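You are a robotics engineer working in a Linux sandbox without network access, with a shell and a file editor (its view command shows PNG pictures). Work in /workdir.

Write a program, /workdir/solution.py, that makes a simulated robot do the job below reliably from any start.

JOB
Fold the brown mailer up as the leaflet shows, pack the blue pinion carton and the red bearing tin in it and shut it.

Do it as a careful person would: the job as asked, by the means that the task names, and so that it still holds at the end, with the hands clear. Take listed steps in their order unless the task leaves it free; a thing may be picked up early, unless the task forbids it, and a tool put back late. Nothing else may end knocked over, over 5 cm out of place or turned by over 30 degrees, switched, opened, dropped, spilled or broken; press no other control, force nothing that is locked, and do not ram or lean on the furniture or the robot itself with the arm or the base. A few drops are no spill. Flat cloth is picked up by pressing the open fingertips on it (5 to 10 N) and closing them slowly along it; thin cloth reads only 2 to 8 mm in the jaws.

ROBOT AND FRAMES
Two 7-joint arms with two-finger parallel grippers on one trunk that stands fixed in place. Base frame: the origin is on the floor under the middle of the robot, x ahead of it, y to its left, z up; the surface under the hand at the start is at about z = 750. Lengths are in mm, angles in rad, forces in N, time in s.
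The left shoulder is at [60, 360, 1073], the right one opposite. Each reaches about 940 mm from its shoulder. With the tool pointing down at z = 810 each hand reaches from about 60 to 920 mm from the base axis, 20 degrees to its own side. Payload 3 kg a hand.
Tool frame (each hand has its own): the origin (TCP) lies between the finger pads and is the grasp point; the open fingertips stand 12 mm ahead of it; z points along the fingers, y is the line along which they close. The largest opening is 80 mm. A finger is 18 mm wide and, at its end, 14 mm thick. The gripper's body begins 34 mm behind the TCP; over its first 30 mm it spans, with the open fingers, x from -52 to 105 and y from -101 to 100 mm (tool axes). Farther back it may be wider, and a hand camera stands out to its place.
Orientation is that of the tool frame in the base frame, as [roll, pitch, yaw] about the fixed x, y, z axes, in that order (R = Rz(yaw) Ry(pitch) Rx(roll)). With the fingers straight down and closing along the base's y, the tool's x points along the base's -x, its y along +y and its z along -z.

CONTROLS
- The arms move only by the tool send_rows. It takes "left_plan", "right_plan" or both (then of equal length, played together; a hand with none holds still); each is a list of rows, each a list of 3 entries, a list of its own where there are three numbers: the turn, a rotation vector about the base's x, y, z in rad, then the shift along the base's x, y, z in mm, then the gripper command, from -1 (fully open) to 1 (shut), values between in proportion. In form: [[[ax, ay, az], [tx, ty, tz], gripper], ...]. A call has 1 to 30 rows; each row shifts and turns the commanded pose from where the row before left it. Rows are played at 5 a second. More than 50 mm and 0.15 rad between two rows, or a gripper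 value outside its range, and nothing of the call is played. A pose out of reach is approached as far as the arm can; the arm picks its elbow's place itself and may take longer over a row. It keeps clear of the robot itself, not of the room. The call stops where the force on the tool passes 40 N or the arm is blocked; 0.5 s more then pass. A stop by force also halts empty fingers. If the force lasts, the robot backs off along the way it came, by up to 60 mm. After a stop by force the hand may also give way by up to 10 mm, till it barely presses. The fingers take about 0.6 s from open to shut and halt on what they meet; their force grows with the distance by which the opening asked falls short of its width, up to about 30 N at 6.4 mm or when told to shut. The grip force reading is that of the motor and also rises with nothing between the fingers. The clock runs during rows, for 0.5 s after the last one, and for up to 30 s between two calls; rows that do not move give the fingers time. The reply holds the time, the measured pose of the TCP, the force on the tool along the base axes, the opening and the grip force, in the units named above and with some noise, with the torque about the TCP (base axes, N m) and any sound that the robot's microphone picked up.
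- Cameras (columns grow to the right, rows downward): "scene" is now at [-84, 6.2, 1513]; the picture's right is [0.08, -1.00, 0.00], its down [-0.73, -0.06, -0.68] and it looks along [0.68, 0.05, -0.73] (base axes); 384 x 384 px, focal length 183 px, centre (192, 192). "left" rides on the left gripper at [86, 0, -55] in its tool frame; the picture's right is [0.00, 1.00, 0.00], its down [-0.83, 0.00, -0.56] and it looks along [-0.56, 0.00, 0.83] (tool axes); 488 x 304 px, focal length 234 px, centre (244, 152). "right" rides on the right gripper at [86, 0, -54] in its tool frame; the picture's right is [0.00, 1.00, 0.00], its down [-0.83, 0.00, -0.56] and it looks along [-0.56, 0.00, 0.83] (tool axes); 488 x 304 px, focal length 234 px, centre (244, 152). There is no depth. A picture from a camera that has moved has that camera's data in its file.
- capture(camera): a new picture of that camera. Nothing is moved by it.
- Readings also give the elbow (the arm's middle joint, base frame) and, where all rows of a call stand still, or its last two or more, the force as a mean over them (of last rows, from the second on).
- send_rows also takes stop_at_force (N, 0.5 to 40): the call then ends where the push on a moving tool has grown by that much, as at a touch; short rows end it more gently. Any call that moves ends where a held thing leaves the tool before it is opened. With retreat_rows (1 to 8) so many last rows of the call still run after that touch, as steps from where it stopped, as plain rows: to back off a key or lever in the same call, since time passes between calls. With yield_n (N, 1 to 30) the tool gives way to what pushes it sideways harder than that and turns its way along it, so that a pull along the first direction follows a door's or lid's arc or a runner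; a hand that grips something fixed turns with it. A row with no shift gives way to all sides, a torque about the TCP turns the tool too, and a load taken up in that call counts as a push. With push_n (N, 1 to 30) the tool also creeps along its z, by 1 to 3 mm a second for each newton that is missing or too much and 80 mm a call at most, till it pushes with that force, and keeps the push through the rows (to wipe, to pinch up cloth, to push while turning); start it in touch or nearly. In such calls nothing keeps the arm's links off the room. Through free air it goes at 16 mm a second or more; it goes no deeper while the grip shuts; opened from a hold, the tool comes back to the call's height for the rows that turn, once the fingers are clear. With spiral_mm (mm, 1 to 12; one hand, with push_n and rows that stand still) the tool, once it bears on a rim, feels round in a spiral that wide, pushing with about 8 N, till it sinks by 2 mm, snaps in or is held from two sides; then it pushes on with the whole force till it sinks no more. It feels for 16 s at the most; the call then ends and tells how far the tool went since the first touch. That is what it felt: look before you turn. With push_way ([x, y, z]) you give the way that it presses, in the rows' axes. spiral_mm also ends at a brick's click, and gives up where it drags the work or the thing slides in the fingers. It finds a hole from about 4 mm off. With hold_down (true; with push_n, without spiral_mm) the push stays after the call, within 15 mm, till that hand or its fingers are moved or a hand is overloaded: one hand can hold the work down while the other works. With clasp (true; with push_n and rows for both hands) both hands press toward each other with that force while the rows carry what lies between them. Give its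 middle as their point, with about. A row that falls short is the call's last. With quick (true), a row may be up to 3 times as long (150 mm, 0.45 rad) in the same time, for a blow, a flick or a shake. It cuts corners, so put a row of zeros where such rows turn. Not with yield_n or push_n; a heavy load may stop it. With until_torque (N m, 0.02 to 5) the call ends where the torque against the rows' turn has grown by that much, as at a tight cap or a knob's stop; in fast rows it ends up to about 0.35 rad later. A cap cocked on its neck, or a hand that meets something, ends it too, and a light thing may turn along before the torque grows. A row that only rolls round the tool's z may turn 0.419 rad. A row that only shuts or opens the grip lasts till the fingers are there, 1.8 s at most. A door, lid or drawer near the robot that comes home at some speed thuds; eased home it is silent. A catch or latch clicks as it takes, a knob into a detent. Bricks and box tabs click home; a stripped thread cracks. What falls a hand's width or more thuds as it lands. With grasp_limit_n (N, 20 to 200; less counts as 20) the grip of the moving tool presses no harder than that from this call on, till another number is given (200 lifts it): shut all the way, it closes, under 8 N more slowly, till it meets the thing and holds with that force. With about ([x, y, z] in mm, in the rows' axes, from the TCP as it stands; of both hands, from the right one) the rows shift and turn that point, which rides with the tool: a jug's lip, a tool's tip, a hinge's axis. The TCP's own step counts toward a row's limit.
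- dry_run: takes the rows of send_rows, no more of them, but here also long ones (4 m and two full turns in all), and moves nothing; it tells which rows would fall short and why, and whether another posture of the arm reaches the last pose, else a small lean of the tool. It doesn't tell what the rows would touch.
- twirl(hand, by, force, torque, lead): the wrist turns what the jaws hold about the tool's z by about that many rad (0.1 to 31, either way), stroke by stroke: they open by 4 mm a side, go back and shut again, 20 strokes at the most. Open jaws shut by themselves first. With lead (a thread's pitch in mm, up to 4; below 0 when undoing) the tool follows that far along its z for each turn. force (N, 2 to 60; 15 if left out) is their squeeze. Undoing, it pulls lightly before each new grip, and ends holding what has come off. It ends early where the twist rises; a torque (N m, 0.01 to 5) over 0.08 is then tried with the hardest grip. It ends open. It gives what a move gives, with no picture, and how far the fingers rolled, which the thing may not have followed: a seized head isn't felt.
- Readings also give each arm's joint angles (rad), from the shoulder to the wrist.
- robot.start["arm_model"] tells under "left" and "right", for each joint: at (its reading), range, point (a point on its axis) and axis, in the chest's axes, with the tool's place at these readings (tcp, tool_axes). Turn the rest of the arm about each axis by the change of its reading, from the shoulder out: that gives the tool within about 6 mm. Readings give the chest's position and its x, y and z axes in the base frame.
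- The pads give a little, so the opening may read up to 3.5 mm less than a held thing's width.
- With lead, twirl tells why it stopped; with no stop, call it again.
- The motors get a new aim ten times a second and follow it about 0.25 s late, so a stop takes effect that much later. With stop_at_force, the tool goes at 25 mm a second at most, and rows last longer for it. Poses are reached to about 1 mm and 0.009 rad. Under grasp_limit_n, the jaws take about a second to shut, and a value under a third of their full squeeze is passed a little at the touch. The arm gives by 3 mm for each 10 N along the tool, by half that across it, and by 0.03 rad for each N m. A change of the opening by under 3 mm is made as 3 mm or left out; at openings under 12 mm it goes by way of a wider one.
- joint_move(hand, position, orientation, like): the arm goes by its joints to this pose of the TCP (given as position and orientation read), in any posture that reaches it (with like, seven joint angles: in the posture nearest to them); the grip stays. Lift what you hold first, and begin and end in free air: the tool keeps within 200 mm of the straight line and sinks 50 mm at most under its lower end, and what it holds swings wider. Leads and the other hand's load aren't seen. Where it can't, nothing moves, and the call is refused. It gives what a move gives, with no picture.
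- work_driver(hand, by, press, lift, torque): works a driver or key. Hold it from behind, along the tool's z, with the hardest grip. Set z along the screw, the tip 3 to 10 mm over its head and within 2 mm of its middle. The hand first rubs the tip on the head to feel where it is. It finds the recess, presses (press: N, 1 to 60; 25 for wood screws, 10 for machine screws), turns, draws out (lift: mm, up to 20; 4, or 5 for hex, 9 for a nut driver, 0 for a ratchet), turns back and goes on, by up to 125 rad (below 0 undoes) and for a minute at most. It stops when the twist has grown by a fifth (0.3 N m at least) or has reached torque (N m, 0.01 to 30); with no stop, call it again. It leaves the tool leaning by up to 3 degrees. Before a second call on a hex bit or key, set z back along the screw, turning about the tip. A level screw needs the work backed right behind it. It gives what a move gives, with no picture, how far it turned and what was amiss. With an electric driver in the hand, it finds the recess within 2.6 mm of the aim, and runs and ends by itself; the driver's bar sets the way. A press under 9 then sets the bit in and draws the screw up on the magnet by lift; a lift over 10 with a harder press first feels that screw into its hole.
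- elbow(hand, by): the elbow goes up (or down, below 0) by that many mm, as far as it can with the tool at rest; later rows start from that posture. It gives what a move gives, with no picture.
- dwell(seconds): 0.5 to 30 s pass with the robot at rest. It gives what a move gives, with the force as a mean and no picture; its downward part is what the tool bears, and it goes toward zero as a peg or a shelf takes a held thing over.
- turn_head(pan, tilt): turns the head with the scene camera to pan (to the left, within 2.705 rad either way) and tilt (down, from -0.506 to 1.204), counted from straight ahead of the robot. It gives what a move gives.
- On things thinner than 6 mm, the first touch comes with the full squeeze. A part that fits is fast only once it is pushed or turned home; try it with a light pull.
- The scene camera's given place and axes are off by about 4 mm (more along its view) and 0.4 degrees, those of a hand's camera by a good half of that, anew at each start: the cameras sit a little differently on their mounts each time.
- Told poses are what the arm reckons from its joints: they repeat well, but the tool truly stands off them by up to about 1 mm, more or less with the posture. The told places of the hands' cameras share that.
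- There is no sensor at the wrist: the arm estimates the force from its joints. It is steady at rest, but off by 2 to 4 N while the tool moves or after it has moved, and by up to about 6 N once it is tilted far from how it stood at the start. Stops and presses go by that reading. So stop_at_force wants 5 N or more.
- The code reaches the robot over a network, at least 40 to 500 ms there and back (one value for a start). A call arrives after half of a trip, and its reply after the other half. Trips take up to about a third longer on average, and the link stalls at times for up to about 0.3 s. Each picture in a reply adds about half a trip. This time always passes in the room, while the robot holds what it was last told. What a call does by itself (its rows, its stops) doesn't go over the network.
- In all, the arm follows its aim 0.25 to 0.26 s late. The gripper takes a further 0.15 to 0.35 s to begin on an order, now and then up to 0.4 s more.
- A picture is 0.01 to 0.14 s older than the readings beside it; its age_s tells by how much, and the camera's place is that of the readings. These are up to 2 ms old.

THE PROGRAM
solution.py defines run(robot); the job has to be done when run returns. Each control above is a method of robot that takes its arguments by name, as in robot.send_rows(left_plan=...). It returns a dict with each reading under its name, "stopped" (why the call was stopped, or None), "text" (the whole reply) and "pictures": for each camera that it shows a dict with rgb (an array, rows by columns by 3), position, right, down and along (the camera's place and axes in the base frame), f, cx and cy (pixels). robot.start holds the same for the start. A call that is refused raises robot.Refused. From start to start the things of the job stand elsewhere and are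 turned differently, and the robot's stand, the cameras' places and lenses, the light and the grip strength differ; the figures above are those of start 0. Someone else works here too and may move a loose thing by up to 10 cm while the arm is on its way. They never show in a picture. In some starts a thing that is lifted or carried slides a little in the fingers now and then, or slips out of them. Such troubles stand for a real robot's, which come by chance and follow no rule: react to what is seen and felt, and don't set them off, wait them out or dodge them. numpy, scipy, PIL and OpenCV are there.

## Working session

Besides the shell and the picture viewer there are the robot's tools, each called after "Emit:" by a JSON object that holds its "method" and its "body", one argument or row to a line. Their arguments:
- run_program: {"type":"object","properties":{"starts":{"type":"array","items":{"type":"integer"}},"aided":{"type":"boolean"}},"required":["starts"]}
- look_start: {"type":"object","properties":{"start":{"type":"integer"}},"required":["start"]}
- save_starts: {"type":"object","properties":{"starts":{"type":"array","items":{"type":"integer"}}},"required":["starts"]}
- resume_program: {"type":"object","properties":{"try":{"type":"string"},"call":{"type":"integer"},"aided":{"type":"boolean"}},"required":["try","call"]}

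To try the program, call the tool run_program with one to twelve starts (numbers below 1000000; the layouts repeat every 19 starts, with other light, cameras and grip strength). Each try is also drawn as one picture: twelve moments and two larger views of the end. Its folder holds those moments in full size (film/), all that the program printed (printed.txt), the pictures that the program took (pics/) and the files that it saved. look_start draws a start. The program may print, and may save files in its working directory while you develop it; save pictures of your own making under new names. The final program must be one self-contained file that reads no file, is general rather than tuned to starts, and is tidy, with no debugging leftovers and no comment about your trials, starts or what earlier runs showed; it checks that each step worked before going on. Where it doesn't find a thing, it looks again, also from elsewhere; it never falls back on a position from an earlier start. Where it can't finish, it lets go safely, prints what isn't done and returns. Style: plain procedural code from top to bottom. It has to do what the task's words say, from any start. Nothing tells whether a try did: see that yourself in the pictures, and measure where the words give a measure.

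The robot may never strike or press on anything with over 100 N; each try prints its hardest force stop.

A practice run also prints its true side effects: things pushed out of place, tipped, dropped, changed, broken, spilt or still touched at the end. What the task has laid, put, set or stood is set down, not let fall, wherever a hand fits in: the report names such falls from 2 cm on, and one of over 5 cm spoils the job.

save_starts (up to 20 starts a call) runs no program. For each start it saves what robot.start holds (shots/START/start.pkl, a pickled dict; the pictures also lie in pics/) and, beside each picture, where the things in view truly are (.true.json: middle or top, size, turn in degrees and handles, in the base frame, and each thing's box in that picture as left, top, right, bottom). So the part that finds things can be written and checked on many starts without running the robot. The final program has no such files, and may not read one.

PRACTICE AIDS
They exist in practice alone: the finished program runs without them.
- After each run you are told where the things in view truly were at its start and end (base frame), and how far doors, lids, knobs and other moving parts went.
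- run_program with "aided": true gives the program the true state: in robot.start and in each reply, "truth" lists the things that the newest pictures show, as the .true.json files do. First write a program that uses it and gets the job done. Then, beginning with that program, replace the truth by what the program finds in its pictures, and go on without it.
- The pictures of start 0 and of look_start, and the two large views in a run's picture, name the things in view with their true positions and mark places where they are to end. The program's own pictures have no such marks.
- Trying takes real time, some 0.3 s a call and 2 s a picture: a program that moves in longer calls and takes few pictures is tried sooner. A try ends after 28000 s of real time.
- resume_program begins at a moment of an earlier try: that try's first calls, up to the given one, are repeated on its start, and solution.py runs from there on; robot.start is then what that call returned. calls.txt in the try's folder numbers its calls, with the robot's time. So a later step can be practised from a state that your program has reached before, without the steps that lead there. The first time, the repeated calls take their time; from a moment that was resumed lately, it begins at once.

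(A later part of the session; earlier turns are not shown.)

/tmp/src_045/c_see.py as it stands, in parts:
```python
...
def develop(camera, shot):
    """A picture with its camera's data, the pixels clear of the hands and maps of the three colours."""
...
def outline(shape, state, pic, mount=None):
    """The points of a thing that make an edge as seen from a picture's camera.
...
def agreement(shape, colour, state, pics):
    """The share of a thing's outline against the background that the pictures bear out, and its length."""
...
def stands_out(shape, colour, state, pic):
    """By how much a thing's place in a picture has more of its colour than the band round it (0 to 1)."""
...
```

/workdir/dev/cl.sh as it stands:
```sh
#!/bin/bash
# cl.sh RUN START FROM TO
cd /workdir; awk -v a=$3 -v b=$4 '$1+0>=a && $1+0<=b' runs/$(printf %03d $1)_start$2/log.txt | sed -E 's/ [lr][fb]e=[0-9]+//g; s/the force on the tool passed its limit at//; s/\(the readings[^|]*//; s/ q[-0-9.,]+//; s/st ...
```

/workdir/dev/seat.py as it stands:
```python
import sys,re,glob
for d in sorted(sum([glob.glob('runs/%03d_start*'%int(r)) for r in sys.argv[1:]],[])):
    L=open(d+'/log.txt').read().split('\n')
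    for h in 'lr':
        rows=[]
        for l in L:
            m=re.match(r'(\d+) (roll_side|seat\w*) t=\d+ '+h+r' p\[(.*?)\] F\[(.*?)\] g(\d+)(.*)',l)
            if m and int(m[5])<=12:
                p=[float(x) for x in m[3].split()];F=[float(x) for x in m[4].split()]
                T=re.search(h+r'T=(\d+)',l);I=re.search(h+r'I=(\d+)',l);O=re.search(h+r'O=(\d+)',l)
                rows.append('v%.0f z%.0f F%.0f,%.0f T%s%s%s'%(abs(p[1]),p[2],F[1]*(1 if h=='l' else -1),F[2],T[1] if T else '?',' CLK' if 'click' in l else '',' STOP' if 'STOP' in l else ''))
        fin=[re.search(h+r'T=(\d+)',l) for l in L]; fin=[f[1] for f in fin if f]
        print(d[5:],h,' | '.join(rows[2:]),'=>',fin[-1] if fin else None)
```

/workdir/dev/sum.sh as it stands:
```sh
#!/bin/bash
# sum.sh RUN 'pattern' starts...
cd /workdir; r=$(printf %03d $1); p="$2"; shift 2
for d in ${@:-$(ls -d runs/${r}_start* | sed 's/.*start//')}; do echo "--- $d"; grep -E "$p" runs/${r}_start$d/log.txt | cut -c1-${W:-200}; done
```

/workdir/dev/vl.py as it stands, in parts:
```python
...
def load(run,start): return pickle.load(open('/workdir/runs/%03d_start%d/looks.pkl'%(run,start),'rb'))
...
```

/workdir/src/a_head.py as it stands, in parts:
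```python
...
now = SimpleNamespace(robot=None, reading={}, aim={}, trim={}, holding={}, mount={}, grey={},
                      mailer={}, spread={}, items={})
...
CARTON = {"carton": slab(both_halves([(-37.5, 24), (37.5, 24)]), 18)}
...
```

```bash
cd /workdir; python3 dev/seat.py 48 | cut -c1-220; W=170 dev/sum.sh 48 'STUCK|SHIFT|REFUSED|ITEM|SLIPPED|LOST'
```

```text
048_start24 l v82 z33 F13,25 T65 | v82 z32 F11,28 T74 | v82 z31 F11,30 T82 CLK | v82 z32 F3,-1 T83 => 91
048_start24 r v82 z31 F6,24 T80 | v82 z30 F6,28 T85 CLK | v82 z31 F-1,2 T86 => 91
048_start35 l v81 z32 F4,23 T70 | v81 z31 F5,25 T81 CLK | v81 z32 F-2,1 T81 => 92
048_start35 r v81 z31 F2,20 T78 | v81 z31 F3,22 T80 CLK | v81 z31 F-4,-0 T81 => 92
048_start36 l v82 z34 F1,2 T60 | v81 z33 F6,19 T61 | v81 z33 F8,26 T66 | v81 z32 F8,29 T70 | v81 z31 F9,30 T81 CLK | v81 z31 F0,-0 T82 => 92
048_start36 r v81 z32 F4,26 T64 | v81 z32 F5,29 T71 | v82 z31 F7,30 T81 CLK | v82 z32 F1,-3 T81 => 91
048_start37 l v82 z32 F7,24 T74 | v82 z30 F8,25 T86 CLK | v82 z31 F3,-1 T90 => 92
048_start37 r v82 z32 F6,25 T70 | v82 z30 F7,27 T84 CLK | v82 z31 F1,0 T84 => 92
048_start41 l v82 z32 F5,16 T61 | v82 z31 F6,22 T66 | v82 z30 F7,24 T81 CLK | v82 z31 F0,-1 T81 => 92
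048_start41 r v82 z32 F8,25 T65 | v82 z31 F8,28 T74 | v82 z30 F7,29 T82 CLK | v82 z32 F2,-1 T84 => 92
048_start44 l v81 z34 F-2,1 T60 | v81 z32 F2,17 T64 | v81 z31 F3,20 T77 | v81 z31 F5,25 T82 CLK | v81 z31 F0,-1 T83 => 92
048_start44 r v81 z32 F6,27 T65 | v81 z31 F6,28 T78 | v81 z30 F6,32 T84 CLK | v82 z32 F-1,1 T87 => 92
048_start53 l v82 z33 F3,1 T59 | v82 z32 F6,17 T60 | v82 z32 F7,24 T61 | v82 z32 F8,29 T64 | v82 z32 F8,31 T67 | v81 z30 F7,34 T81 CLK | v82 z31 F1,0 T81 => 91
048_start53 r v81 z33 F2,23 T62 | v81 z32 F3,28 T66 | v81 z32 F3,30 T73 | v81 z31 F6,33 T80 CLK | v82 z32 F-2,1 T81 => 91
048_start57 l v83 z31 F11,22 T80 CLK | v83 z31 F5,1 T84 => 92
048_start57 r v82 z33 F2,14 T60 | v82 z32 F4,21 T63 | v82 z32 F4,25 T68 | v82 z30 F5,27 T82 CLK | v82 z32 F-0,-1 T85 => 92
--- 24
56 ITEM blue pinion carton [537.9 268.6   0.   20.8] ([538.0, 269.0, 759.0], 21.0, 0)
56 ITEM red bearing tin [ 534.8 -202.9   10.    -0. ] ([535.0, -203.0, 758.0], -56.0, 0)
182 ITEM blue pinion carton None ([538.0, 269.0, 759.0], 21.0, 0)
275 ITEM red bearing tin None ([536.0, -203.0, 758.0], -56.0, 0)
335 ITEM blue pinion carton [538.  268.4   0.   21.2] ([538.0, 269.0, 759.0], 21.0, 0)
340 ITEM blue pinion carton [537.3 270.    0.   20.8] ([538.0, 269.0, 759.0], 21.0, 0)
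342 ITEM blue pinion carton [536.8 269.3   0.   21.2] ([538.0, 269.0, 759.0], 21.0, 0)
348 SLIPPED 1.8 (array([-1.3,  0.2, 12.2]), 0)
354 ITEM blue pinion carton [461.7  32.1   3.    0.4] ([462.0, 31.0, 762.0], 0.0, 0)
359 ITEM red bearing tin [ 536.8 -202.5   10.     0. ] ([536.0, -203.0, 758.0], -56.0, 0)
364 ITEM red bearing tin [ 536.3 -202.1   10.    -0. ] ([536.0, -203.0, 758.0], -56.0, 0)
366 ITEM red bearing tin [ 536.2 -201.7   10.     0. ] ([536.0, -203.0, 758.0], -56.0, 0)
372 SLIPPED 0.5 (array([ 2.4,  0.4, 12.6]), 5)
378 ITEM red bearing tin [460.7 -23.1  13.   -0. ] ([460.0, -26.0, 761.0], -146.0, 0)
--- 35
70 ITEM blue pinion carton [627.5 242.3   0.    1.2] ([628.0, 243.0, 759.0], 1.0, 0)
70 ITEM red bearing tin [ 670.3 -253.9   10.     0. ] ([671.0, -253.0, 758.0], -74.0, 0)
193 ITEM blue pinion carton None ([628.0, 243.0, 759.0], 1.0, 0)
276 ITEM red bearing tin None ([671.0, -253.0, 758.0], -74.0, 0)
342 ITEM blue pinion carton [627.3 242.8   0.    0.7] ([628.0, 243.0, 759.0], 1.0, 0)
347 ITEM blue pinion carton [626.6 242.9   0.    1.1] ([628.0, 243.0, 759.0], 1.0, 0)
348 SHIFT pick_up blue pinion carton [628. 243. 759.] [700. 207. 759.] 0
349 ITEM blue pinion carton None ([700.0, 207.0, 759.0], -5.0, 0)
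356 ITEM blue pinion carton [699.6 204.5   0.   -5.2] ([700.0, 207.0, 759.0], -5.0, 0)
361 ITEM blue pinion carton [699.2 206.1   0.   -5.5] ([700.0, 207.0, 759.0], -5.0, 0)
363 ITEM blue pinion carton [699.1 205.7   0.   -5.7] ([700.0, 207.0, 759.0], -5.0, 0)
369 SLIPPED 0.0 (array([-0.8,  0.2, 11.4]), 0)
375 ITEM blue pinion carton [504.9 -14.4   3.   -0.4] ([506.0, -15.0, 762.0], 0.0, 0)
380 ITEM red bearing tin [ 670.5 -254.    10.     0. ] ([671.0, -253.0, 758.0], -74.0, 0)
385 ITEM red bearing tin [ 669.7 -252.6   10.    -0. ] ([671.0, -253.0, 758.0], -74.0, 0)
387 ITEM red bearing tin [ 669.5 -252.2   10.     0. ] ([671.0, -253.0, 758.0], -74.0, 0)
393 SLIPPED 0.3 (array([-0.5,  0.4, 11.6]), 5)
399 ITEM red bearing tin [502.5 -67.9  13.   -0. ] ([504.0, -71.0, 761.0], -163.0, 0)
420 SHIFT let_front red bearing tin [504. -71. 761.] [508. -73. 762.] 0
--- 36
61 ITEM blue pinion carton [568.5 201.8   0.   20.2] ([569.0, 203.0, 759.0], 21.0, 0)
61 ITEM red bearing tin [ 556.  -255.6   10.    -0. ] ([556.0, -254.0, 758.0], -90.0, 0)
188 ITEM blue pinion carton None ([569.0, 203.0, 759.0], 21.0, 0)
282 ITEM red bearing tin None ([556.0, -254.0, 758.0], -90.0, 0)
350 ITEM blue pinion carton [569.5 201.5   0.   21. ] ([569.0, 203.0, 759.0], 21.0, 0)
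355 ITEM blue pinion carton [569.  201.6   0.   20.5] ([569.0, 203.0, 759.0], 21.0, 0)
357 ITEM blue pinion carton [569.5 202.    0.   20.8] ([569.0, 203.0, 759.0], 21.0, 0)
367 ITEM blue pinion carton [569.3 201.3   0.   19.8] ([569.0, 202.0, 759.0], 20.0, 0)
372 ITEM blue pinion carton [569.3 201.4   0.   19.8] ([569.0, 202.0, 759.0], 20.0, 0)
374 ITEM blue pinion carton [569.5 201.8   0.   19.8] ([569.0, 202.0, 759.0], 20.0, 0)
380 SLIPPED 2.2 (array([ 0.6, -0.5, 11.2]), 0)
386 ITEM blue pinion carton [465.9 -38.2   3.   -1.3] ([465.0, -37.0, 762.0], -1.0, 0)
391 ITEM red bearing tin [ 555.8 -255.6   10.    -0. ] ([556.0, -254.0, 758.0], -90.0, 0)
396 ITEM red bearing tin [ 555.2 -255.2   10.    -0. ] ([556.0, -254.0, 758.0], -90.0, 0)
398 ITEM red bearing tin [ 554.9 -254.7   10.     0. ] ([556.0, -254.0, 758.0], -90.0, 0)
404 SLIPPED 2.2 (array([-1. , -0.2, 16.3]), 5)
410 ITEM red bearing tin [465.2 -95.1  13.   -0. ] ([466.0, -96.0, 761.0], 179.0, 0)
--- 37
54 ITEM blue pinion carton [590.7 242.3   0.   -0.1] ([590.0, 242.0, 759.0], 0.0, 0)
54 ITEM red bearing tin [ 617.9 -259.1   10.     0. ] ([617.0, -259.0, 758.0], -68.0, 0)
180 ITEM blue pinion carton None ([591.0, 243.0, 759.0], 1.0, 0)
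273 ITEM red bearing tin None ([617.0, -259.0, 758.0], -68.0, 0)
344 ITEM blue pinion carton [590.9 243.6   0.    0.5] ([591.0, 243.0, 759.0], 1.0, 0)
349 ITEM blue pinion carton [591.2 243.8   0.    0.7] ([591.0, 243.0, 759.0], 1.0, 0)
351 ITEM blue pinion carton [591.4 243.7   0.    0.7] ([591.0, 243.0, 759.0], 1.0, 0)
357 SLIPPED 1.2 (array([ 0.8, -0.5, 10.7]), 0)
363 ITEM blue pinion carton [467.3 -10.9   3.    1. ] ([467.0, -12.0, 762.0], 1.0, 0)
368 ITEM red bearing tin [ 617.3 -258.4   10.     0. ] ([617.0, -259.0, 758.0], -68.0, 0)
373 ITEM red bearing tin [ 617.  -258.9   10.    -0. ] ([617.0, -259.0, 758.0], -68.0, 0)
375 ITEM red bearing tin [ 616.6 -258.4   10.     0. ] ([617.0, -259.0, 758.0], -68.0, 0)
381 SLIPPED 2.5 (array([ 0.9,  0.5, 12.8]), 5)
387 ITEM red bearing tin [467.5 -65.1  13.   -0. ] ([467.0, -68.0, 761.0], -158.0, 0)
426 SHIFT take_tuck red bearing tin [471. -69. 762.] [473. -73. 763.] 1
--- 41
43 SHIFT pry blue pinion carton [540. 242. 759.] [544. 241. 759.] 0
79 ITEM blue pinion carton [543.7 240.2   0.   -2.1] ([544.0, 241.0, 759.0], -2.0, 0)
79 ITEM red bearing tin [ 576.3 -269.2   10.    -0. ] ([576.0, -269.0, 758.0], -84.0, 0)
203 ITEM blue pinion carton None ([547.0, 239.0, 759.0], 1.0, 0)
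285 ITEM red bearing tin None ([576.0, -269.0, 758.0], -84.0, 0)
349 ITEM blue pinion carton [546.8 239.8   0.    1.9] ([547.0, 239.0, 759.0], 1.0, 0)
354 ITEM blue pinion carton [547.7 238.9   0.    1.3] ([547.0, 239.0, 759.0], 1.0, 0)
356 ITEM blue pinion carton [547.7 239.    0.    1.3] ([547.0, 239.0, 759.0], 1.0, 0)
362 SLIPPED 0.0 (array([ 1.4, -0.6, 12.4]), 1)
368 ITEM blue pinion carton [473.2 -22.5   3.    1.9] ([473.0, -23.0, 762.0], 2.0, 0)
373 ITEM red bearing tin [ 576.1 -268.8   10.     0. ] ([576.0, -269.0, 758.0], -84.0, 0)
378 ITEM red bearing tin [ 575.8 -268.6   10.    -0. ] ([576.0, -269.0, 758.0], -84.0, 0)
380 ITEM red bearing tin [ 575.5 -268.1   10.     0. ] ([576.0, -269.0, 758.0], -84.0, 0)
386 SLIPPED 2.3 (array([ 1. , -0.2, 12.7]), 5)
392 ITEM red bearing tin [471.3 -77.3  13.   -0. ] ([471.0, -79.0, 761.0], -174.0, 0)
431 SHIFT take_tuck red bearing tin [474. -81. 761.] [474. -85. 763.] 1
--- 44
54 ITEM blue pinion carton [648.7 217.6   0.  -16.2] ([649.0, 218.0, 759.0], -16.0, 0)
54 ITEM red bearing tin [ 718.4 -247.4   10.     0. ] ([718.0, -246.0, 758.0], -92.0, 0)
213 ITEM blue pinion carton None ([649.0, 218.0, 759.0], -16.0, 0)
302 ITEM red bearing tin None ([718.0, -246.0, 758.0], -92.0, 0)
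365 ITEM blue pinion carton [648.6 217.8   0.  -16.1] ([649.0, 218.0, 759.0], -16.0, 0)
370 ITEM blue pinion carton [647.8 217.1   0.  -16.6] ([649.0, 218.0, 759.0], -16.0, 0)
372 ITEM blue pinion carton [658.1 214.    0.  -16.5] ([649.0, 218.0, 759.0], -16.0, 0)
379 ITEM blue pinion carton [648.6 217.8   0.  -16. ] ([649.0, 218.0, 759.0], -16.0, 0)
384 ITEM blue pinion carton [647.9 217.    0.  -16.3] ([649.0, 218.0, 759.0], -16.0, 0)
386 ITEM blue pinion carton [647.6 217.1   0.  -16.4] ([649.0, 218.0, 759.0], -16.0, 0)
392 SLIPPED 0.3 (array([-0.8,  0.2, 11.6]), 0)
398 ITEM blue pinion carton [510.9 -26.8   3.   -1.5] ([510.0, -27.0, 762.0], -1.0, 0)
403 ITEM red bearing tin [ 718.5 -247.1   10.     0. ] ([718.0, -246.0, 758.0], -92.0, 0)
408 ITEM red bearing tin [ 717.5 -246.2   10.     0. ] ([718.0, -246.0, 758.0], -92.0, 0)
410 ITEM red bearing tin [ 717.5 -246.2   10.    -0. ] ([718.0, -246.0, 758.0], -92.0, 0)
416 SLIPPED 4.4 (array([-1.2,  0.1, 12.1]), 5)
422 ITEM red bearing tin [505.4 -81.7  13.   -0. ] ([507.0, -83.0, 761.0], 178.0, 0)
--- 53
55 ITEM blue pinion carton [643.2 332.8   0.   17.1] ([643.0, 332.0, 759.0], 18.0, 0)
55 ITEM red bearing tin [ 667.9 -139.7   10.    -0. ] ([667.0, -140.0, 758.0], -75.0, 0)
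179 ITEM blue pinion carton None ([643.0, 332.0, 759.0], 18.0, 0)
265 ITEM red bearing tin None ([667.0, -140.0, 758.0], -75.0, 0)
333 ITEM blue pinion carton [643.4 332.7   0.   17.5] ([643.0, 332.0, 759.0], 18.0, 0)
338 ITEM blue pinion carton [642.4 332.5   0.   17.7] ([643.0, 332.0, 759.0], 18.0, 0)
340 ITEM blue pinion carton [642.6 332.6   0.   17.6] ([643.0, 332.0, 759.0], 18.0, 0)
352 ITEM blue pinion carton [590.1 333.1   0.   11.4] ([590.0, 332.0, 759.0], 11.0, 0)
357 ITEM blue pinion carton [589.5 332.9   0.   11.5] ([590.0, 332.0, 759.0], 11.0, 0)
358 SHIFT pick_up blue pinion carton [590. 332. 759.] [645. 350. 759.] 0
359 ITEM blue pinion carton None ([645.0, 350.0, 759.0], 12.0, 0)
366 ITEM blue pinion carton [645.5 350.9   0.   12. ] ([645.0, 350.0, 759.0], 12.0, 0)
371 ITEM blue pinion carton [645.1 351.    0.   11.8] ([645.0, 350.0, 759.0], 12.0, 0)
373 ITEM blue pinion carton [644.9 351.5   0.   11.9] ([645.0, 350.0, 759.0], 12.0, 0)
379 SLIPPED 1.3 (array([ 0.1, -0.3, 11.6]), 0)
385 ITEM blue pinion carton [505.8  79.6   3.    1.3] ([505.0, 78.0, 762.0], 1.0, 0)
390 ITEM red bearing tin [ 668.2 -139.6   10.    -0. ] ([667.0, -140.0, 758.0], -75.0, 0)
395 ITEM red bearing tin [ 666.8 -139.2   10.    -0. ] ([667.0, -140.0, 758.0], -75.0, 0)
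397 ITEM red bearing tin [ 666.3 -138.6   10.     0. ] ([667.0, -140.0, 758.0], -75.0, 0)
403 SLIPPED 0.9 (array([ 2.4,  0.1, 11.5]), 5)
409 ITEM red bearing tin [506.5  25.6  13.   -0. ] ([506.0, 22.0, 761.0], -165.0, 0)
485 SHIFT shut_lid blue pinion carton [508.  75. 762.] [513.  75. 762.] 0
485 SHIFT shut_lid red bearing tin [511.  21. 761.] [517.  21. 761.] 0
--- 57
57 ITEM blue pinion carton [513.6 220.7   0.   16.6] ([514.0, 220.0, 759.0], 17.0, 0)
57 ITEM red bearing tin [ 555.4 -275.1   10.     0. ] ([555.0, -276.0, 758.0], -87.0, 0)
190 ITEM blue pinion carton [495.8 229.8   0.  -72.7] ([514.0, 220.0, 759.0], 17.0, 0)
273 ITEM red bearing tin None ([555.0, -276.0, 758.0], -87.0, 0)
344 ITEM blue pinion carton [513.8 221.1   0.   16.8] ([514.0, 220.0, 759.0], 17.0, 0)
349 ITEM blue pinion carton [513.7 219.8   0.   17.2] ([514.0, 220.0, 759.0], 17.0, 0)
351 ITEM blue pinion carton [513.6 219.5   0.   17.5] ([514.0, 220.0, 759.0], 17.0, 0)
358 SLIPPED 0.0 (array([-0.3, -0.2, 11.9]), 0)
364 ITEM blue pinion carton [467.7 -29.7   3.    0.3] ([469.0, -31.0, 762.0], 1.0, 0)
369 ITEM red bearing tin [ 555.  -275.2   10.     0. ] ([555.0, -276.0, 758.0], -87.0, 0)
374 ITEM red bearing tin [ 554.5 -275.4   10.    -0. ] ([555.0, -276.0, 758.0], -87.0, 0)
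376 ITEM red bearing tin [ 554.5 -275.1   10.     0. ] ([555.0, -276.0, 758.0], -87.0, 0)
382 SLIPPED 1.7 (array([ 1.1, -0.4, 11.5]), 5)
388 ITEM red bearing tin [467.6 -83.   13.   -0. ] ([467.0, -86.0, 761.0], -177.0, 0)
```

View /workdir/runs/048_start53/film.png

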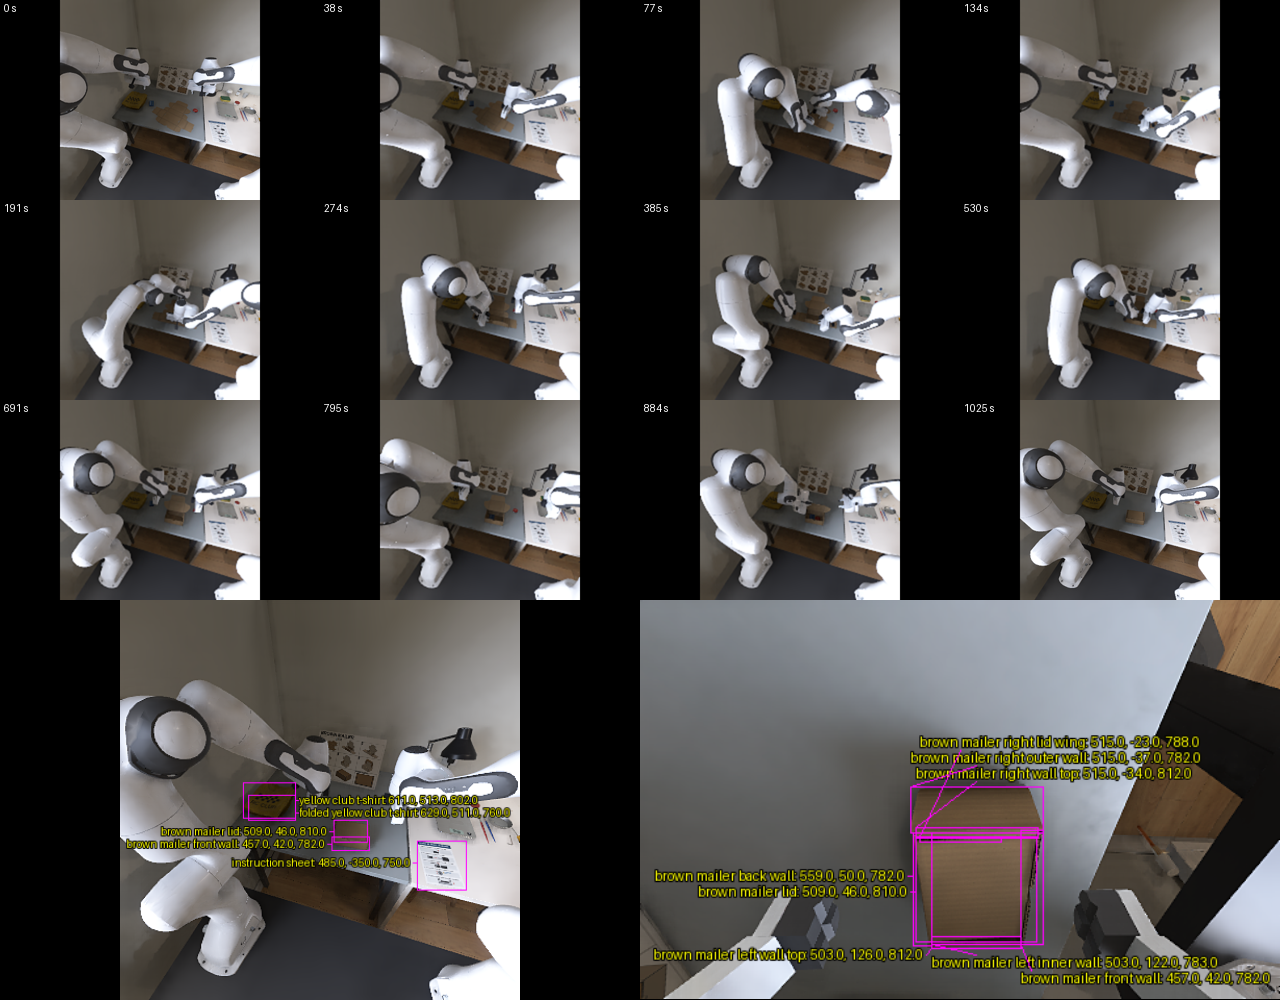

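```bash
cd /workdir; W=120 dev/cl.sh 48 36 355 366 | cut -d'|' -f1; echo; W=130 dev/cl.sh 48 53 338 360| cut -d'|' -f1; grep -c . runs/048_start*/printed.txt; grep -h GLANCE runs/048_start*/log.txt | awk '{print $3,$4,$5,$6,$7}' | tr '\n' ';'
```

```text
355 ITEM blue pinion carton [569.  201.6   0.   20.5] ([569.0, 203.0, 759.0], 21.0, 0)
356 pick_up t=605 l p[102. 268.  48.] F[ 0.  0. -0.] g64 
357 ITEM blue pinion carton [569.5 202.    0.   20.8] ([569.0, 203.0, 759.0], 21.0, 0)
358 pick_up t=607 l p[103. 268.  20.] F[-1. -1. -0.] g64 
359 pick_up t=609 l p[103. 268.  20.] F[-1. -1. -0.] g48 
360 set_down t=610 l p[103. 269.  51.] F[-1.  0. -1.] g37 STOP row 3 (left hand): the held thing left the tool; the comm
361 pack t=612 l p[103. 268.  51.] F[-1.  0. -1.] g80 
362 pack t=614 l p[102. 269. 150.] F[-0.  0. -1.] g80 
363 seek_item.J t=614 r p[  10. -225.  270.] F[-1. -2. -0.] g80 
364 seek_item.J t=618 l p[  1. 355. 270.] F[ 0. -1. -3.] g80 

338 ITEM blue pinion carton [642.4 332.5   0.   17.7] ([643.0, 332.0, 759.0], 18.0, 0)
339 pick_up t=713 l p[145. 279.  48.] F[ 3.  0. -0.] g64 
340 ITEM blue pinion carton [642.6 332.6   0.   17.6] ([643.0, 332.0, 759.0], 18.0, 0)
341 pick_up t=715 l p[145. 278.  20.] F[2. 1. 0.] g64 
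342 pick_up t=717 l p[145. 278.  21.] F[2. 1. 0.] g48 
343 set_down t=719 l p[145. 279.  51.] F[ 1.  1. -1.] g48 
344 set_down t=720 l p[145. 279. 105.] F[ 1.  1. -1.] g48 
345 set_down t=722 l p[ 57. 279. 106.] F[ 2.  0. -0.] g10 STOP row 5 (left hand): the held thing left the tool; the commanded pose
346 pack t=725 l p[ 57. 279. 106.] F[ 2. -0.  0.] g80 
347 pack t=726 l p[ 57. 278. 149.] F[ 1.  1. -1.] g80 
348 seek_item.J t=728 r p[ -40. -340.  270.] F[1. 1. 3.] g80 
349 seek_item.J t=731 l p[-28. 240. 271.] F[2. 0. 0.] g80 
352 ITEM blue pinion carton [590.1 333.1   0.   11.4] ([590.0, 332.0, 759.0], 11.0, 0)
354 LOOK pack lr 0.2s d(0.9 0.7 0.3)n6 F=89-0 L=-46-2 t=20+4-7+0 lO=90-1 lT=92-3 lI=87+3 rT=93-3 moved 0.3
355 pick_up.J t=739 l p[ 93. 280. 150.] F[ 0.  0. -2.] g80 
356 pick_up t=741 l p[ 93. 280. 151.] F[ 1.  1. -1.] g64 
357 ITEM blue pinion carton [589.5 332.9   0.   11.5] ([590.0, 332.0, 759.0], 11.0, 0)
358 SHIFT pick_up blue pinion carton [590. 332. 759.] [645. 350. 759.] 0
358 pick_up t=744 l p[ 92. 280.  49.] F[ 2.  0. -2.] g64 
359 ITEM blue pinion carton None ([645.0, 350.0, 759.0], 12.0, 0)
360 pack t=747 l p[ 92. 280.  49.] F[ 2.  0. -2.] g80 
runs/048_start24/printed.txt:1
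runs/048_start35/printed.txt:1
runs/048_start36/printed.txt:1
runs/048_start37/printed.txt:1
runs/048_start41/printed.txt:1
runs/048_start44/printed.txt:1
runs/048_start53/printed.txt:1
runs/048_start57/printed.txt:1
front 20 20.3  ;tuck 13 12.6  ;tuck 24 24.7  ;left inner wall 1 0.2;left inner wall 23 22.7;right inner wall 24 22.6;front 1 2.4  ;front 22 22.1  ;tuck 9 10.5  ;tuck 26 25.9  ;left inner wall 31 29.5;right inner wall 26 23.7;front 38 20.5  ;tuck 13 14.2  ;tuck 26 25.9  ;left inner wall 3 1.2;left inner wall 25 23.8;right inner wall 27 25.4;front 22 21.2  ;tuck 8 8.4  ;tuck 26 25.6  ;left inner wall 0 0.7;left inner wall 25 23.9;right inner wall 1 -0.6;right inner wall 24 23.1;front 7 7.2  ;front 25 24.1  ;tuck 10 11.6  ;tuck 23 24.9  ;left inner wall 29 27.3;right inner wall 25 24.0;front 21 21.4  ;tuck 11 12.1  ;tuck 24 25.4  ;left inner wall 32 30.0;right inner wall 30 27.8;front 23 20.8  ;tuck 10 10.9  ;tuck 24 24.9  ;left inner wall 24 23.1;right inner wall 31 28.5;front 20 20.0  ;tuck 0 1.0  ;tuck 12 13.9  ;tuck 24 25.6  ;left inner wall 29 28.9;right inner wall 2 -0.4;right inner wall 23 22.9;
```

```bash
cd /workdir; ls runs/048_start44/pics | head -100 | tr '\n' ' '; python3 - <<'EOF'
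import pickle,numpy as np
from PIL import Image
L=pickle.load(open('runs/048_start44/looks.pkl','rb'))
ims=[]
for l in L:
    if l['who'] in('item','held') and l['n'] in (365,370,372,392,398,403,410,416,422):
        ims.append(np.asarray(l['shots'][0][1]['rgb']))
W=Image.new('RGB',(488*3,304*3))
for i,a in enumerate(ims): W.paste(Image.fromarray(a),(488*(i%3),304*(i//3)))
W.save('/tmp/v.png')
EOF
```

```text
000_left.json 000_left.png 000_right.json 000_right.png 000_scene.json 000_scene.png 005_left.json 005_left.png 009_left.json 009_left.png 012_left.json 012_left.png 018_right.json 018_right.png 022_right.json 022_right.png 025_right.json 025_right.png 029_left.json 029_left.png 033_left.json 033_left.png 039_left.json 039_left.png 051_left.json 051_left.png 064_left.json 064_left.png 065_right.json 065_right.png 066_scene.json 066_scene.png 067_left.json 067_left.png 068_right.json 068_right.png 070_left.json 070_left.png 074_left.json 074_left.png 078_left.json 078_left.png 080_left.json 080_left.png 086_left.json 086_left.png 091_left.json 091_left.png 097_left.json 097_left.png 126_left.json 126_left.png 157_left.json 157_left.png 175_left.json 175_left.png 193_left.json 193_left.png 198_right.json 198_right.png 202_right.json 202_right.png 218_right.json 218_right.png 227_left.json 227_left.png 231_left.json 231_left.png 247_left.json 247_left.png 250_left.json 250_left.png 251_left.json 251_left.png 261_left.json 261_left.png 268_left.json 268_left.png 281_left.json 281_left.png 288_right.json 288_right.png 289_left.json 289_left.png 336_right.json 336_right.png 340_right.json 340_right.png 345_right.json 345_right.png 346_right.json 346_right.png 358_right.json 358_right.png 364_right.json 364_right.png 377_right.json 377_right.png 407_left.json 407_left.png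 
```

View /tmp/v.png

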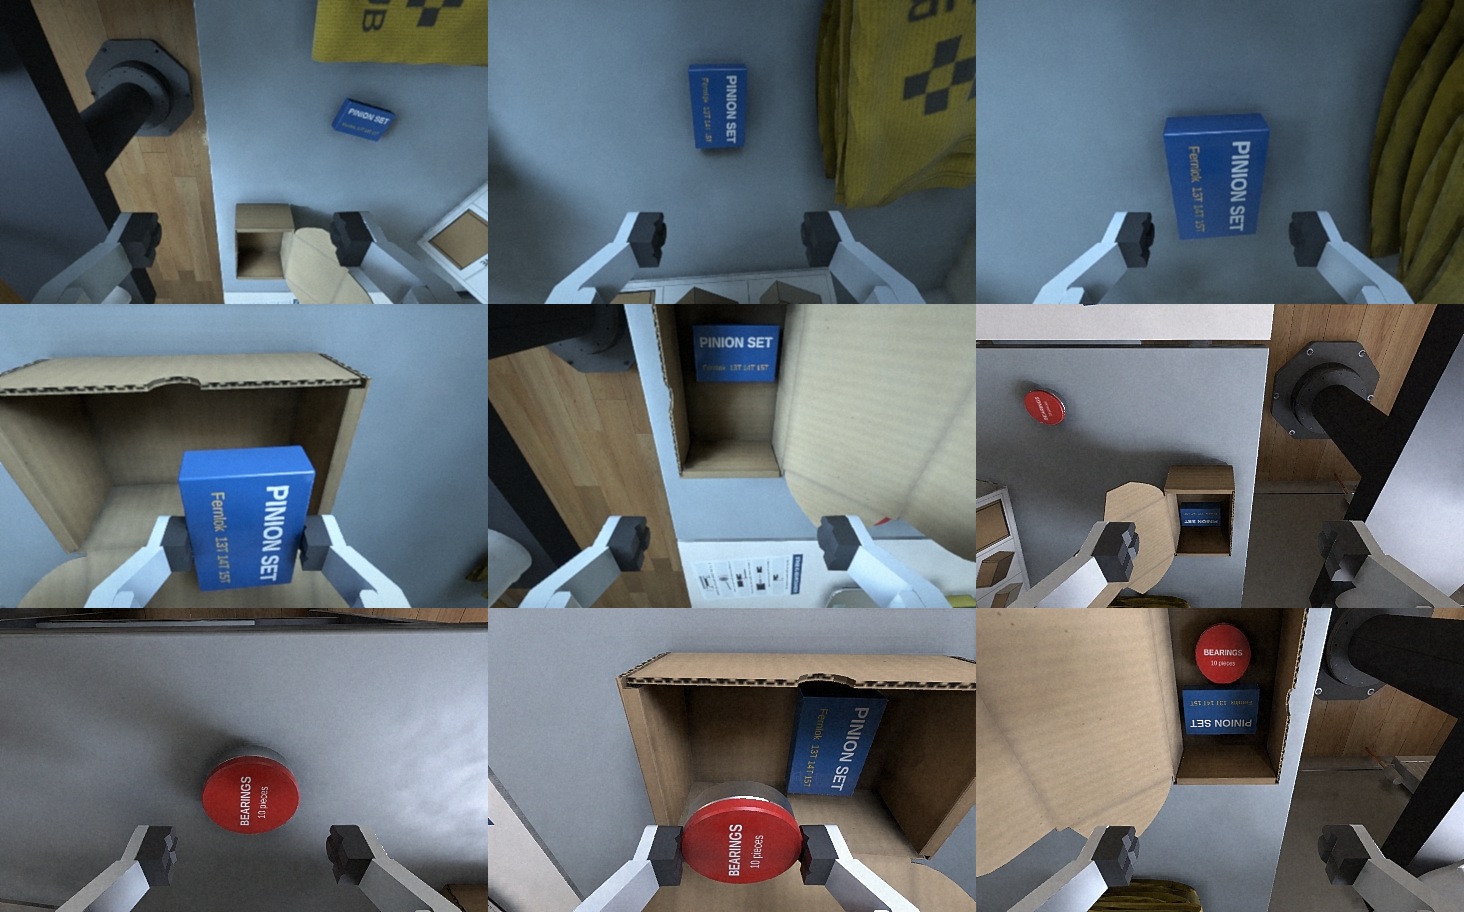

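```bash
cd /workdir; cat dev/vl.py | head -40; cat > /tmp/t.py <<'EOF'
import pickle,numpy as np,sys
from PIL import Image
src=''.join(open('/workdir/src/'+f).read() for f in('a_head.py','b_move.py','c_see.py','d_steps.py')); exec(src)
L=pickle.load(open('/workdir/runs/048_start44/looks.pkl','rb'))
l=[l for l in L if l['who']=='item' and l['n']==372][0]
now.mailer=l['before'];now.mount=l['mount'];now.grey=dict(l['grey'])
cam,shot,rd=l['shots'][0]; now.reading=rd
pic=develop(cam,shot); print(now.grey,l['grey'],l['around'],l['est'])
a=np.uint8(pic.colour['blue']*255); im=np.dstack([a]*3); im2=pic.rgb.copy()
for st,c in((l['est'],(255,0,0)),({**l['est'],'x':649,'y':218},(0,255,0))):
    ln=outline(CARTON,st,pic); print(agreement(CARTON,'blue',st,[pic]),stands_out(CARTON,'blue',st,pic))
    for p in ln.pixels: cv2.circle(im,tuple(np.int32(p.round())),1,c,-1)
Image.fromarray(np.hstack([im,im2])).save('/tmp/v.png')
EOF
python3 /tmp/t.py
```

```text
"""offline vision helpers: load looks, draw overlays"""
import pickle,sys,os,numpy as np,cv2
os.chdir('/workdir')
exec(''.join(open('/workdir/src/%s.py'%n).read() for n in('a_head','b_move','c_see','d_steps')))
np.set_printoptions(precision=1,suppress=True,linewidth=220)
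def load(run,start): return pickle.load(open('/workdir/runs/%03d_start%d/looks.pkl'%(run,start),'rb'))
def pics_of(lk):
    now.mailer=dict(lk['before']); now.mount=dict(lk['mount']); now.grey=dict(lk['grey']); now.spread=dict(lk.get('spread',{})); out=[]
    for cam,shot,rd in lk['shots']:
        if not rd:
            rd={h+k:v for h in HAND.values() for k,v in(('_position',[0,0,0]),('_orientation',[0,0,0]),('_finger_gap',12))}
        now.reading=dict(rd); out.append(develop(cam,shot))
    return out
def draw(pic,shape,states,scale=2):
    im=cv2.resize(pic.rgb,None,fx=scale,fy=scale,interpolation=cv2.INTER_CUBIC).copy()
    m=cv2.resize(pic.clear,None,fx=scale,fy=scale)<.5; im[m]=(im[m]*.75+np.array([0,0,50])).astype(np.uint8)
    for st,col in zip(states,[(0,255,0),(255,0,255),(255,255,0)]):
        if st is None: continue
        l=outline(shape,st,pic)
        for p,f in zip(l.pixels,l.free):
            if abs(p).max()<3000: cv2.circle(im,tuple(np.int32((p+.5)*scale*8-4)),8 if f else 4,col,-1,cv2.LINE_AA,3)
    return im
def sheet(ims,cols,path='/tmp/v.png'):
    h=max(i.shape[0] for i in ims); w=max(i.shape[1] for i in ims); rows=-(-len(ims)//cols); S=np.zeros((rows*h,cols*w,3),np.uint8)
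    for k,i in enumerate(ims): S[k//cols*h:k//cols*h+i.shape[0],k%cols*w:k%cols*w+i.shape[1]]=i
    cv2.imwrite(path,S[...,::-1])
if __name__=='__main__':
    ims=[]; scale=float(os.environ.get('S',1.5))
    for a in sys.argv[1:]:
        run,start,n=map(int,a.split(':'))
        for lk in load(run,start):
            if lk['n']==n and lk['who'] not in('survey',):
                for pic in pics_of(lk)[:int(os.environ.get('K',2))]:
                    ims.append(draw(pic,MAILER,[lk['true'],lk['est']],scale) if lk['who']!='item' else draw(pic,ITEMS[lk['side']][1],[lk['est']],scale))
    sheet(ims,int(os.environ.get('C',2)))
{'scene': array([-0.17360732, -0.01175973], dtype=float32), 'right': array([-0.13396549, -0.01406667], dtype=float32), 'left': array([-0.37843278,  0.07370622], dtype=float32)} {'scene': array([-0.17360732, -0.01175973], dtype=float32), 'right': array([-0.13396549, -0.01406667], dtype=float32), 'left': array([-0.37843278,  0.07370622], dtype=float32)} {'z': 0, 'x': np.float64(647.8345535682414), 'y': np.float64(217.06908837024068), 'yaw': np.float64(-16.55617010589647)} {'z': 0, 'x': np.float64(658.0980707266763), 'y': np.float64(213.98977102704228), 'yaw': np.float64(-16.50847889249542)}
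(np.float64(0.7096774193548387), 62) 0.47037908
(np.float64(0.46774193548387094), 62) 0.7133492
```

View /tmp/v.png

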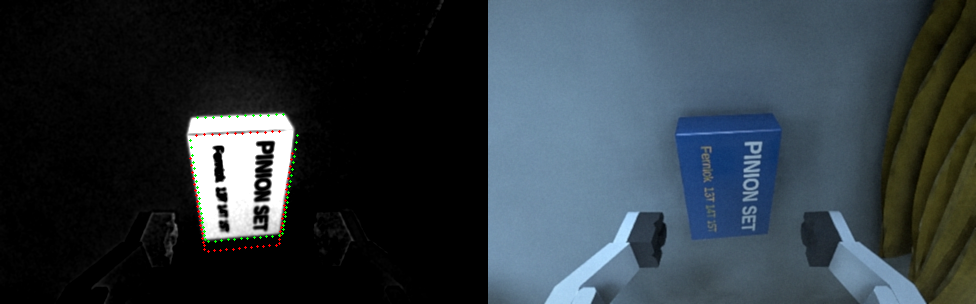

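```bash
cd /workdir; cp -r src /tmp/src_048; W=220 dev/sum.sh 48 'LOOK shut_lid' | grep -v '^---' | sed -E 's/.*n[0-9]+ //' ; W=220 dev/sum.sh 46 'LOOK shut_lid' | grep -v '^---' | sed -E 's/.*n[0-9]+ //'; W=220 dev/sum.sh 48 'LOOK fold_left_side' | grep -v '^---' | sed -E 's/.*n[0-9]+ //' | cut -c1-60; cat src/mock.py
```

```text
F=89+1 B=91-0 L=92+0 t=88-0 lfe=89-2 lO=90-0 lT=91-2 lI=88+2 lw=89+1 rO=90+0 rT=91-1 rI=88+2 rw=93-5 moved 4.7
F=89+0 B=91-1 L=91-0 t=88-0 lfe=89-8 lO=90-2 lT=92-2 lI=88+3 lw=93-3 rO=90+0 rT=92-2 rI=88+2 rw=92+2 moved 5.3
F=89+0 B=91-1 L=92-0 t=88-0 lfe=89-7 lO=90-2 lT=92-2 lI=88+2 lw=93-3 rO=90+1 rT=91-1 rI=88+2 rw=92-0 moved 2.5
F=89+0 B=91-1 L=92-1 t=88-0 lfe=89-8 lO=90-1 lT=92-2 lI=88+3 lw=91-1 rO=90+1 rT=92-2 rI=87+3 rw=94-2 moved 2.8
F=89+1 B=91-1 L=92-1 t=88-0 lfe=89-7 lO=90-1 lT=92-2 lI=88+2 lw=89-0 rO=90-1 rT=92-2 rI=87+3 rw=92-1 moved 4.7
F=89+0 B=91-1 L=92-1 t=88-0 lfe=89-8 lO=90-2 lT=92-2 lI=87+3 lw=94-3 rO=90-0 rT=92-2 rI=88+2 rw=92+1 moved 3.4
F=89+1 B=91-1 L=92-1 t=88-0 lfe=89-8 lO=90-1 lT=91-1 lI=88+1 lw=93-0 rO=90-0 rT=91-1 rI=88+2 rw=95-3 moved 6.2
F=89+0 B=91-1 L=92+0 t=88-0 lfe=89-8 lO=90-2 lT=92-2 lI=88+2 lw=91-1 rO=90-0 rT=92-2 rI=88+2 rw=91+2 moved 2.1
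F=89+1 B=91-0 L=91-7 t=88+2 lfe=89-7 lO=90-0 lT=92-2 lI=87+3 lw=89-0 rO=90+1 rT=92-2 rI=87+3 rw=92-2 moved 9.5
F=89+0 B=91-1 L=92-2 t=88-0 lfe=89-8 lO=90-2 lT=92-2 lI=88+2 lw=92-2 rO=90-0 rT=90-0 rI=90+0 rw=94-0 moved 10.5
F=89+1 B=91-1 L=92-0 t=88-0 lfe=89-6 lO=90-2 lT=91-1 lI=88+2 lw=92-3 rO=90+2 rT=79+11 rI=101-11 rw=92-3 moved 1.0
F=89+1 B=91-1 L=92-1 t=88-0 lfe=89-8 lO=90-1 lT=87+3 lI=92-2 lw=93-2 rO=90+0 rT=86+4 rI=93-3 rw=92+1 moved 3.5
F=89-0 B=91-1 L=92-2 t=88-0 lfe=89-9 lO=90-1 lT=91-2 lI=88+2 lw=90-2 rO=90-1 rT=93-3 rI=87+3 rw=92-0 moved 2.9
F=89+1 B=91-1 L=91+0 t=88-0 lfe=89-9 lO=90-0 lT=92-2 lI=88+3 lw=90+1 rO=90+0 rT=92-2 rI=88+2 rw=94-2 moved 11.9
F=89-0 B=91-1 L=91-3 t=88-0 lfe=90-8 lO=90-1 lT=79+10 lI=100-10 lw=92-3 rO=90-1 rT=91-1 rI=88+2 rw=96-3 moved 2.0
F=89+0 B=91-1 L=92-1 t=88-0 lfe=89-8 lO=90-2 lT=92-2 lI=88+2 lw=90-1 rO=90-1 rT=91-2 rI=88+2 rw=92+0 moved 2.2
lfe=87+1 lbe=89-1 lO=49-2 lT=7+5 lI=39-3 rfe=86+1 rbe=88+1 m
F=88-0 B=88+0 L=-46-1 t=20+8 lfe=89-2 lbe=89-2 lO=90+0 lT=93
lfe=87-2 lbe=89-1 lO=49-1 lT=8+4 lI=36-4 rfe=87+3 rbe=87+0 m
F=90+1 B=89+0 L=-46-1 t=21+1 lfe=89-4 lbe=89-2 lO=90-1 lT=93
lfe=86-0 lbe=89-2 lO=49-1 lT=7+4 lI=36-3 rfe=86+2 rbe=88-0 m
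F=88+1 B=88+1 L=-46-3 t=20+4 lfe=89-3 lbe=89-2 lO=90+0 lT=93
lfe=86-1 lbe=90-1 lO=49-1 lT=6+6 lI=38-4 rfe=87+2 rbe=89+3 m
F=90+1 B=89-0 L=-47-1 t=21+2 lfe=89-5 lbe=89-0 lO=90+1 lT=93
lfe=86-3 lbe=90-1 lO=49-1 lT=6+5 lI=37-4 rfe=86-1 rbe=88-2 m
F=90+1 B=88+0 L=-47-2 t=21+1 lfe=89-7 lbe=89+0 lO=90+1 lT=93
lfe=86-0 lbe=91-2 lO=49-2 lT=7+6 lI=38-4 rfe=86+4 rbe=88-0 m
F=90+1 B=89-0 L=-47-1 t=20+2 lfe=89-4 lbe=89-0 lO=90+0 lT=93
lfe=86+0 lbe=90-1 lO=49-1 lT=6+4 lI=37-3 rfe=88+0 rbe=89+1 m
F=90+0 B=89+1 L=-46-2 t=20+4 lfe=89-3 lbe=89+0 lO=90+1 lT=93
lfe=87-3 lbe=89-1 lO=49-1 lT=7+4 lI=37-4 rfe=87+3 rbe=88-0 m
F=89+1 B=88+0 L=-47-2 t=20+2 lfe=89-6 lbe=89-1 lO=90+1 lT=93
import pickle,json,sys,os,traceback,numpy as np
sys.path[:0]=['/workdir','/workdir/dev']; os.chdir('/workdir')
from arm import Arm,gap as armgap
from lay import L
exec(''.join(open('/workdir/src/%s.py'%n).read() for n in('a_head','b_move','c_see','d_steps')))
G={}; exec('import numpy as np\nA=lambda *x: np.array(x,float)\n'+open('/workdir/dev/geo.py').read().split('def settle')[0],G)
PAR=(43,85,80,45,55)
class Robot:
    class Refused(Exception): pass
    def __init__(s,n):
        s.start=pickle.load(open('/workdir/shots/%d/start.pkl'%n,'rb')); s.L=L[n]
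        s.r=dict(s.start); s.r['stopped']=None; s.r['text']=''; s.n=0; s.arm={h:Arm(s.start,h) for h in('left','right')}; s.w={}
        c=s.L['blue pinion carton']['centre']; sh=s.L.get('folded yellow club t-shirt'); s.shirt=sh['centre'] if sh else [c[0],411,0]
    def rep(s,dt): s.r=dict(s.r); s.r['left_elbow']=arm(1,s.arm['left'].q)[2][3]; s.r['clock']+=dt; s.n+=1; return s.r
    def note(s,what,val,lim):
        if val<lim:
            who=[f.name for f in traceback.extract_stack() if f.name not in('play','send','elbow','spare_elbow','swing','<genexpr>','move','grip','lift','travel','wait','<lambda>','note','check','call','send_rows','joint_move')][-1]
            s.w[who,what]=min(val,s.w.get((who,what),1e9))
    def check(s,h,p,R,g):
        a=s.arm[h]; s.note(h[0]+'reach',-a.ik(p,R,20)*300,-1.5)
        m=np.minimum(a.q-a.rng[:,0],a.rng[:,1]-a.q); s.note(h[0]+'j%d'%(m.argmin()+1),m.min()*100,4)
        s.note('arms',armgap(s.arm['left'],s.arm['right'],PAR),48)
        o='left' if h=='right' else 'right'; po=np.array(s.r[o+'_position'])
        if np.linalg.norm(po-p)<330: s.note('hands',G['clearance']((p,R,g),(po,Rotation.from_euler('xyz',s.r[o+'_orientation']).as_matrix(),1-s.r[o+'_finger_gap']/40)),10)
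        pts=G['handpts'](p,R,g); s.note('table',pts[:len(G['BODY']),2].min()-750,5)
        if h=='left':
            s.note('wall',535-a.spheres(PAR)[0][:,[1,3]].sum(1).max(),55)
            d=np.abs(pts-[s.shirt[0],s.shirt[1],750])-[110,122,52]; s.note('shirt',d.max(1).min(),3)
        s.note('leaflet',s.shirt[0]+275-(pts[:,0]-.25*(pts[:,2]-750)).max(),0)
    def send_rows(s,**k):
        s.r=dict(s.r); (key,pl),=k.items(); h=key[:-5]; assert 1<=len(pl)<=30; json.dumps(pl)
        p=np.array(s.r[h+'_position']); R=Rotation.from_euler('xyz',s.r[h+'_orientation']); acc=0
        for i,(a,t,g) in enumerate(pl):
            assert np.linalg.norm(a)<=.15 and np.linalg.norm(t)<=50 and -1<=g<=1,(a,t,g)
            p=p+t; R=Rotation.from_rotvec(a)*R; acc+=np.linalg.norm(t)+100*np.linalg.norm(a)
            if acc>35 or (i==len(pl)-1 and acc>4): s.check(h,p,R.as_matrix(),g); acc=0
        s.r[h+'_joint angles']=list(s.arm[h].q); s.r[h+'_position']=list(p); s.r[h+'_orientation']=list(R.as_euler('xyz')); s.r[h+'_finger_gap']=40*(1-g); s.r['text']='click'
        return s.rep(.8+.2*len(pl))
    def joint_move(s,hand,position,orientation,like):
        s.r=dict(s.r); a=s.arm[hand]; q0=a.q.copy(); g=1-s.r[hand+'_finger_gap']/40
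        s.note(hand[0]+'Jdev',-np.linalg.norm(a.fk((q0+like)/2)[0]-(np.array(s.r[hand+'_position'])+position)/2),-70)
        for k in(.25,.5,.75,1):
            a.q=q0+k*(np.array(like)-q0); p,R=a.fk(a.q)[:2]
            if k==1: p,R=np.array(position),Rotation.from_euler('xyz',orientation).as_matrix()
            s.check(hand,p,R,g)
            if now.mailer.get('front',0)>30:
                pts=G['handpts'](p,R,g); d=99
                for part,(Q,t) in zip(MAILER.values(),placed(MAILER,now.mailer)): d=min(d,(((pts-t)@Q)@part.planes[:,:3].T-part.planes[:,3]).max(1).min())
                s.note('Jbox',d,12)
        s.r[hand+'_joint angles']=list(a.q); s.r[hand+'_position']=position; s.r[hand+'_orientation']=orientation
        return s.rep(3)
    def elbow(s,hand,by):
        s.r=dict(s.r); a=s.arm[hand]; p,R=a.fk(a.q)[:2]; z0=arm(1,a.q)[2][3]; s.note('elbowcall',-1,0)
        for _ in range(60):
            tcp,tool,pts,d=arm(1,a.q); N=np.linalg.svd(np.vstack([np.cross(d,tcp-pts).T/300,d.T]))[2][-1]
            q=max((a.q+k*.04*N for k in(-1,1)),key=lambda q:arm(1,q)[2][3,2])
            if arm(1,q)[2][3,2]<=pts[3,2] or pts[3,2]>z0[2]+by: break
            a.q=np.clip(q,*a.rng.T); a.ik(p,R,5)
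        s.r[hand+'_joint angles']=list(a.q); return s.rep(2)
    def capture(s,camera): return s.rep(.6)
    def dwell(s,seconds): return s.rep(seconds)
def look(*a,**k): return 0
def slipped(side): return 0
def stands_out(*a): return 1
def glance(side,panel,*a): now.mailer[panel]=25; return 25
def find_packed(side): travel(side, over_side(side, 0, -16, 190)); return True
_op=opening
def opening(side): return _op(side) if _op(side)>1 else 48
def pictures(*a): return [None]
def agreement(*a): return 1,99
def search(shape,colour,state,*a):
    t=now.robot.L[{'brown':'brown mailer','blue':'blue pinion carton','red':'red bearing tin'}[colour]]
    if state.get('z',0)>30: return state
    return {**state,'x':t['centre'][0],'y':t['centre'][1],'yaw':t['yaw']+90*(colour=='brown')}
def refine(shape,colour,state,*a,**k): return state
def develop(*a): return None
for n in map(int,sys.argv[1:] or [5]):
    r=Robot(n); now.mailer={}; now.holding={}; now.items={}; print=lambda *a:'Trouble' in a[0] and sys.stdout.write(a[0][:90]); run(r); del print
    print(n,'calls',r.n,'time %.0f'%r.r['clock'],'at %.0f %.0f'%(now.mailer['x'],now.mailer['y']),' '.join('%s:%s=%.0f'%(*k,v) for k,v in r.w.items())); sys.stdout.flush()
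```

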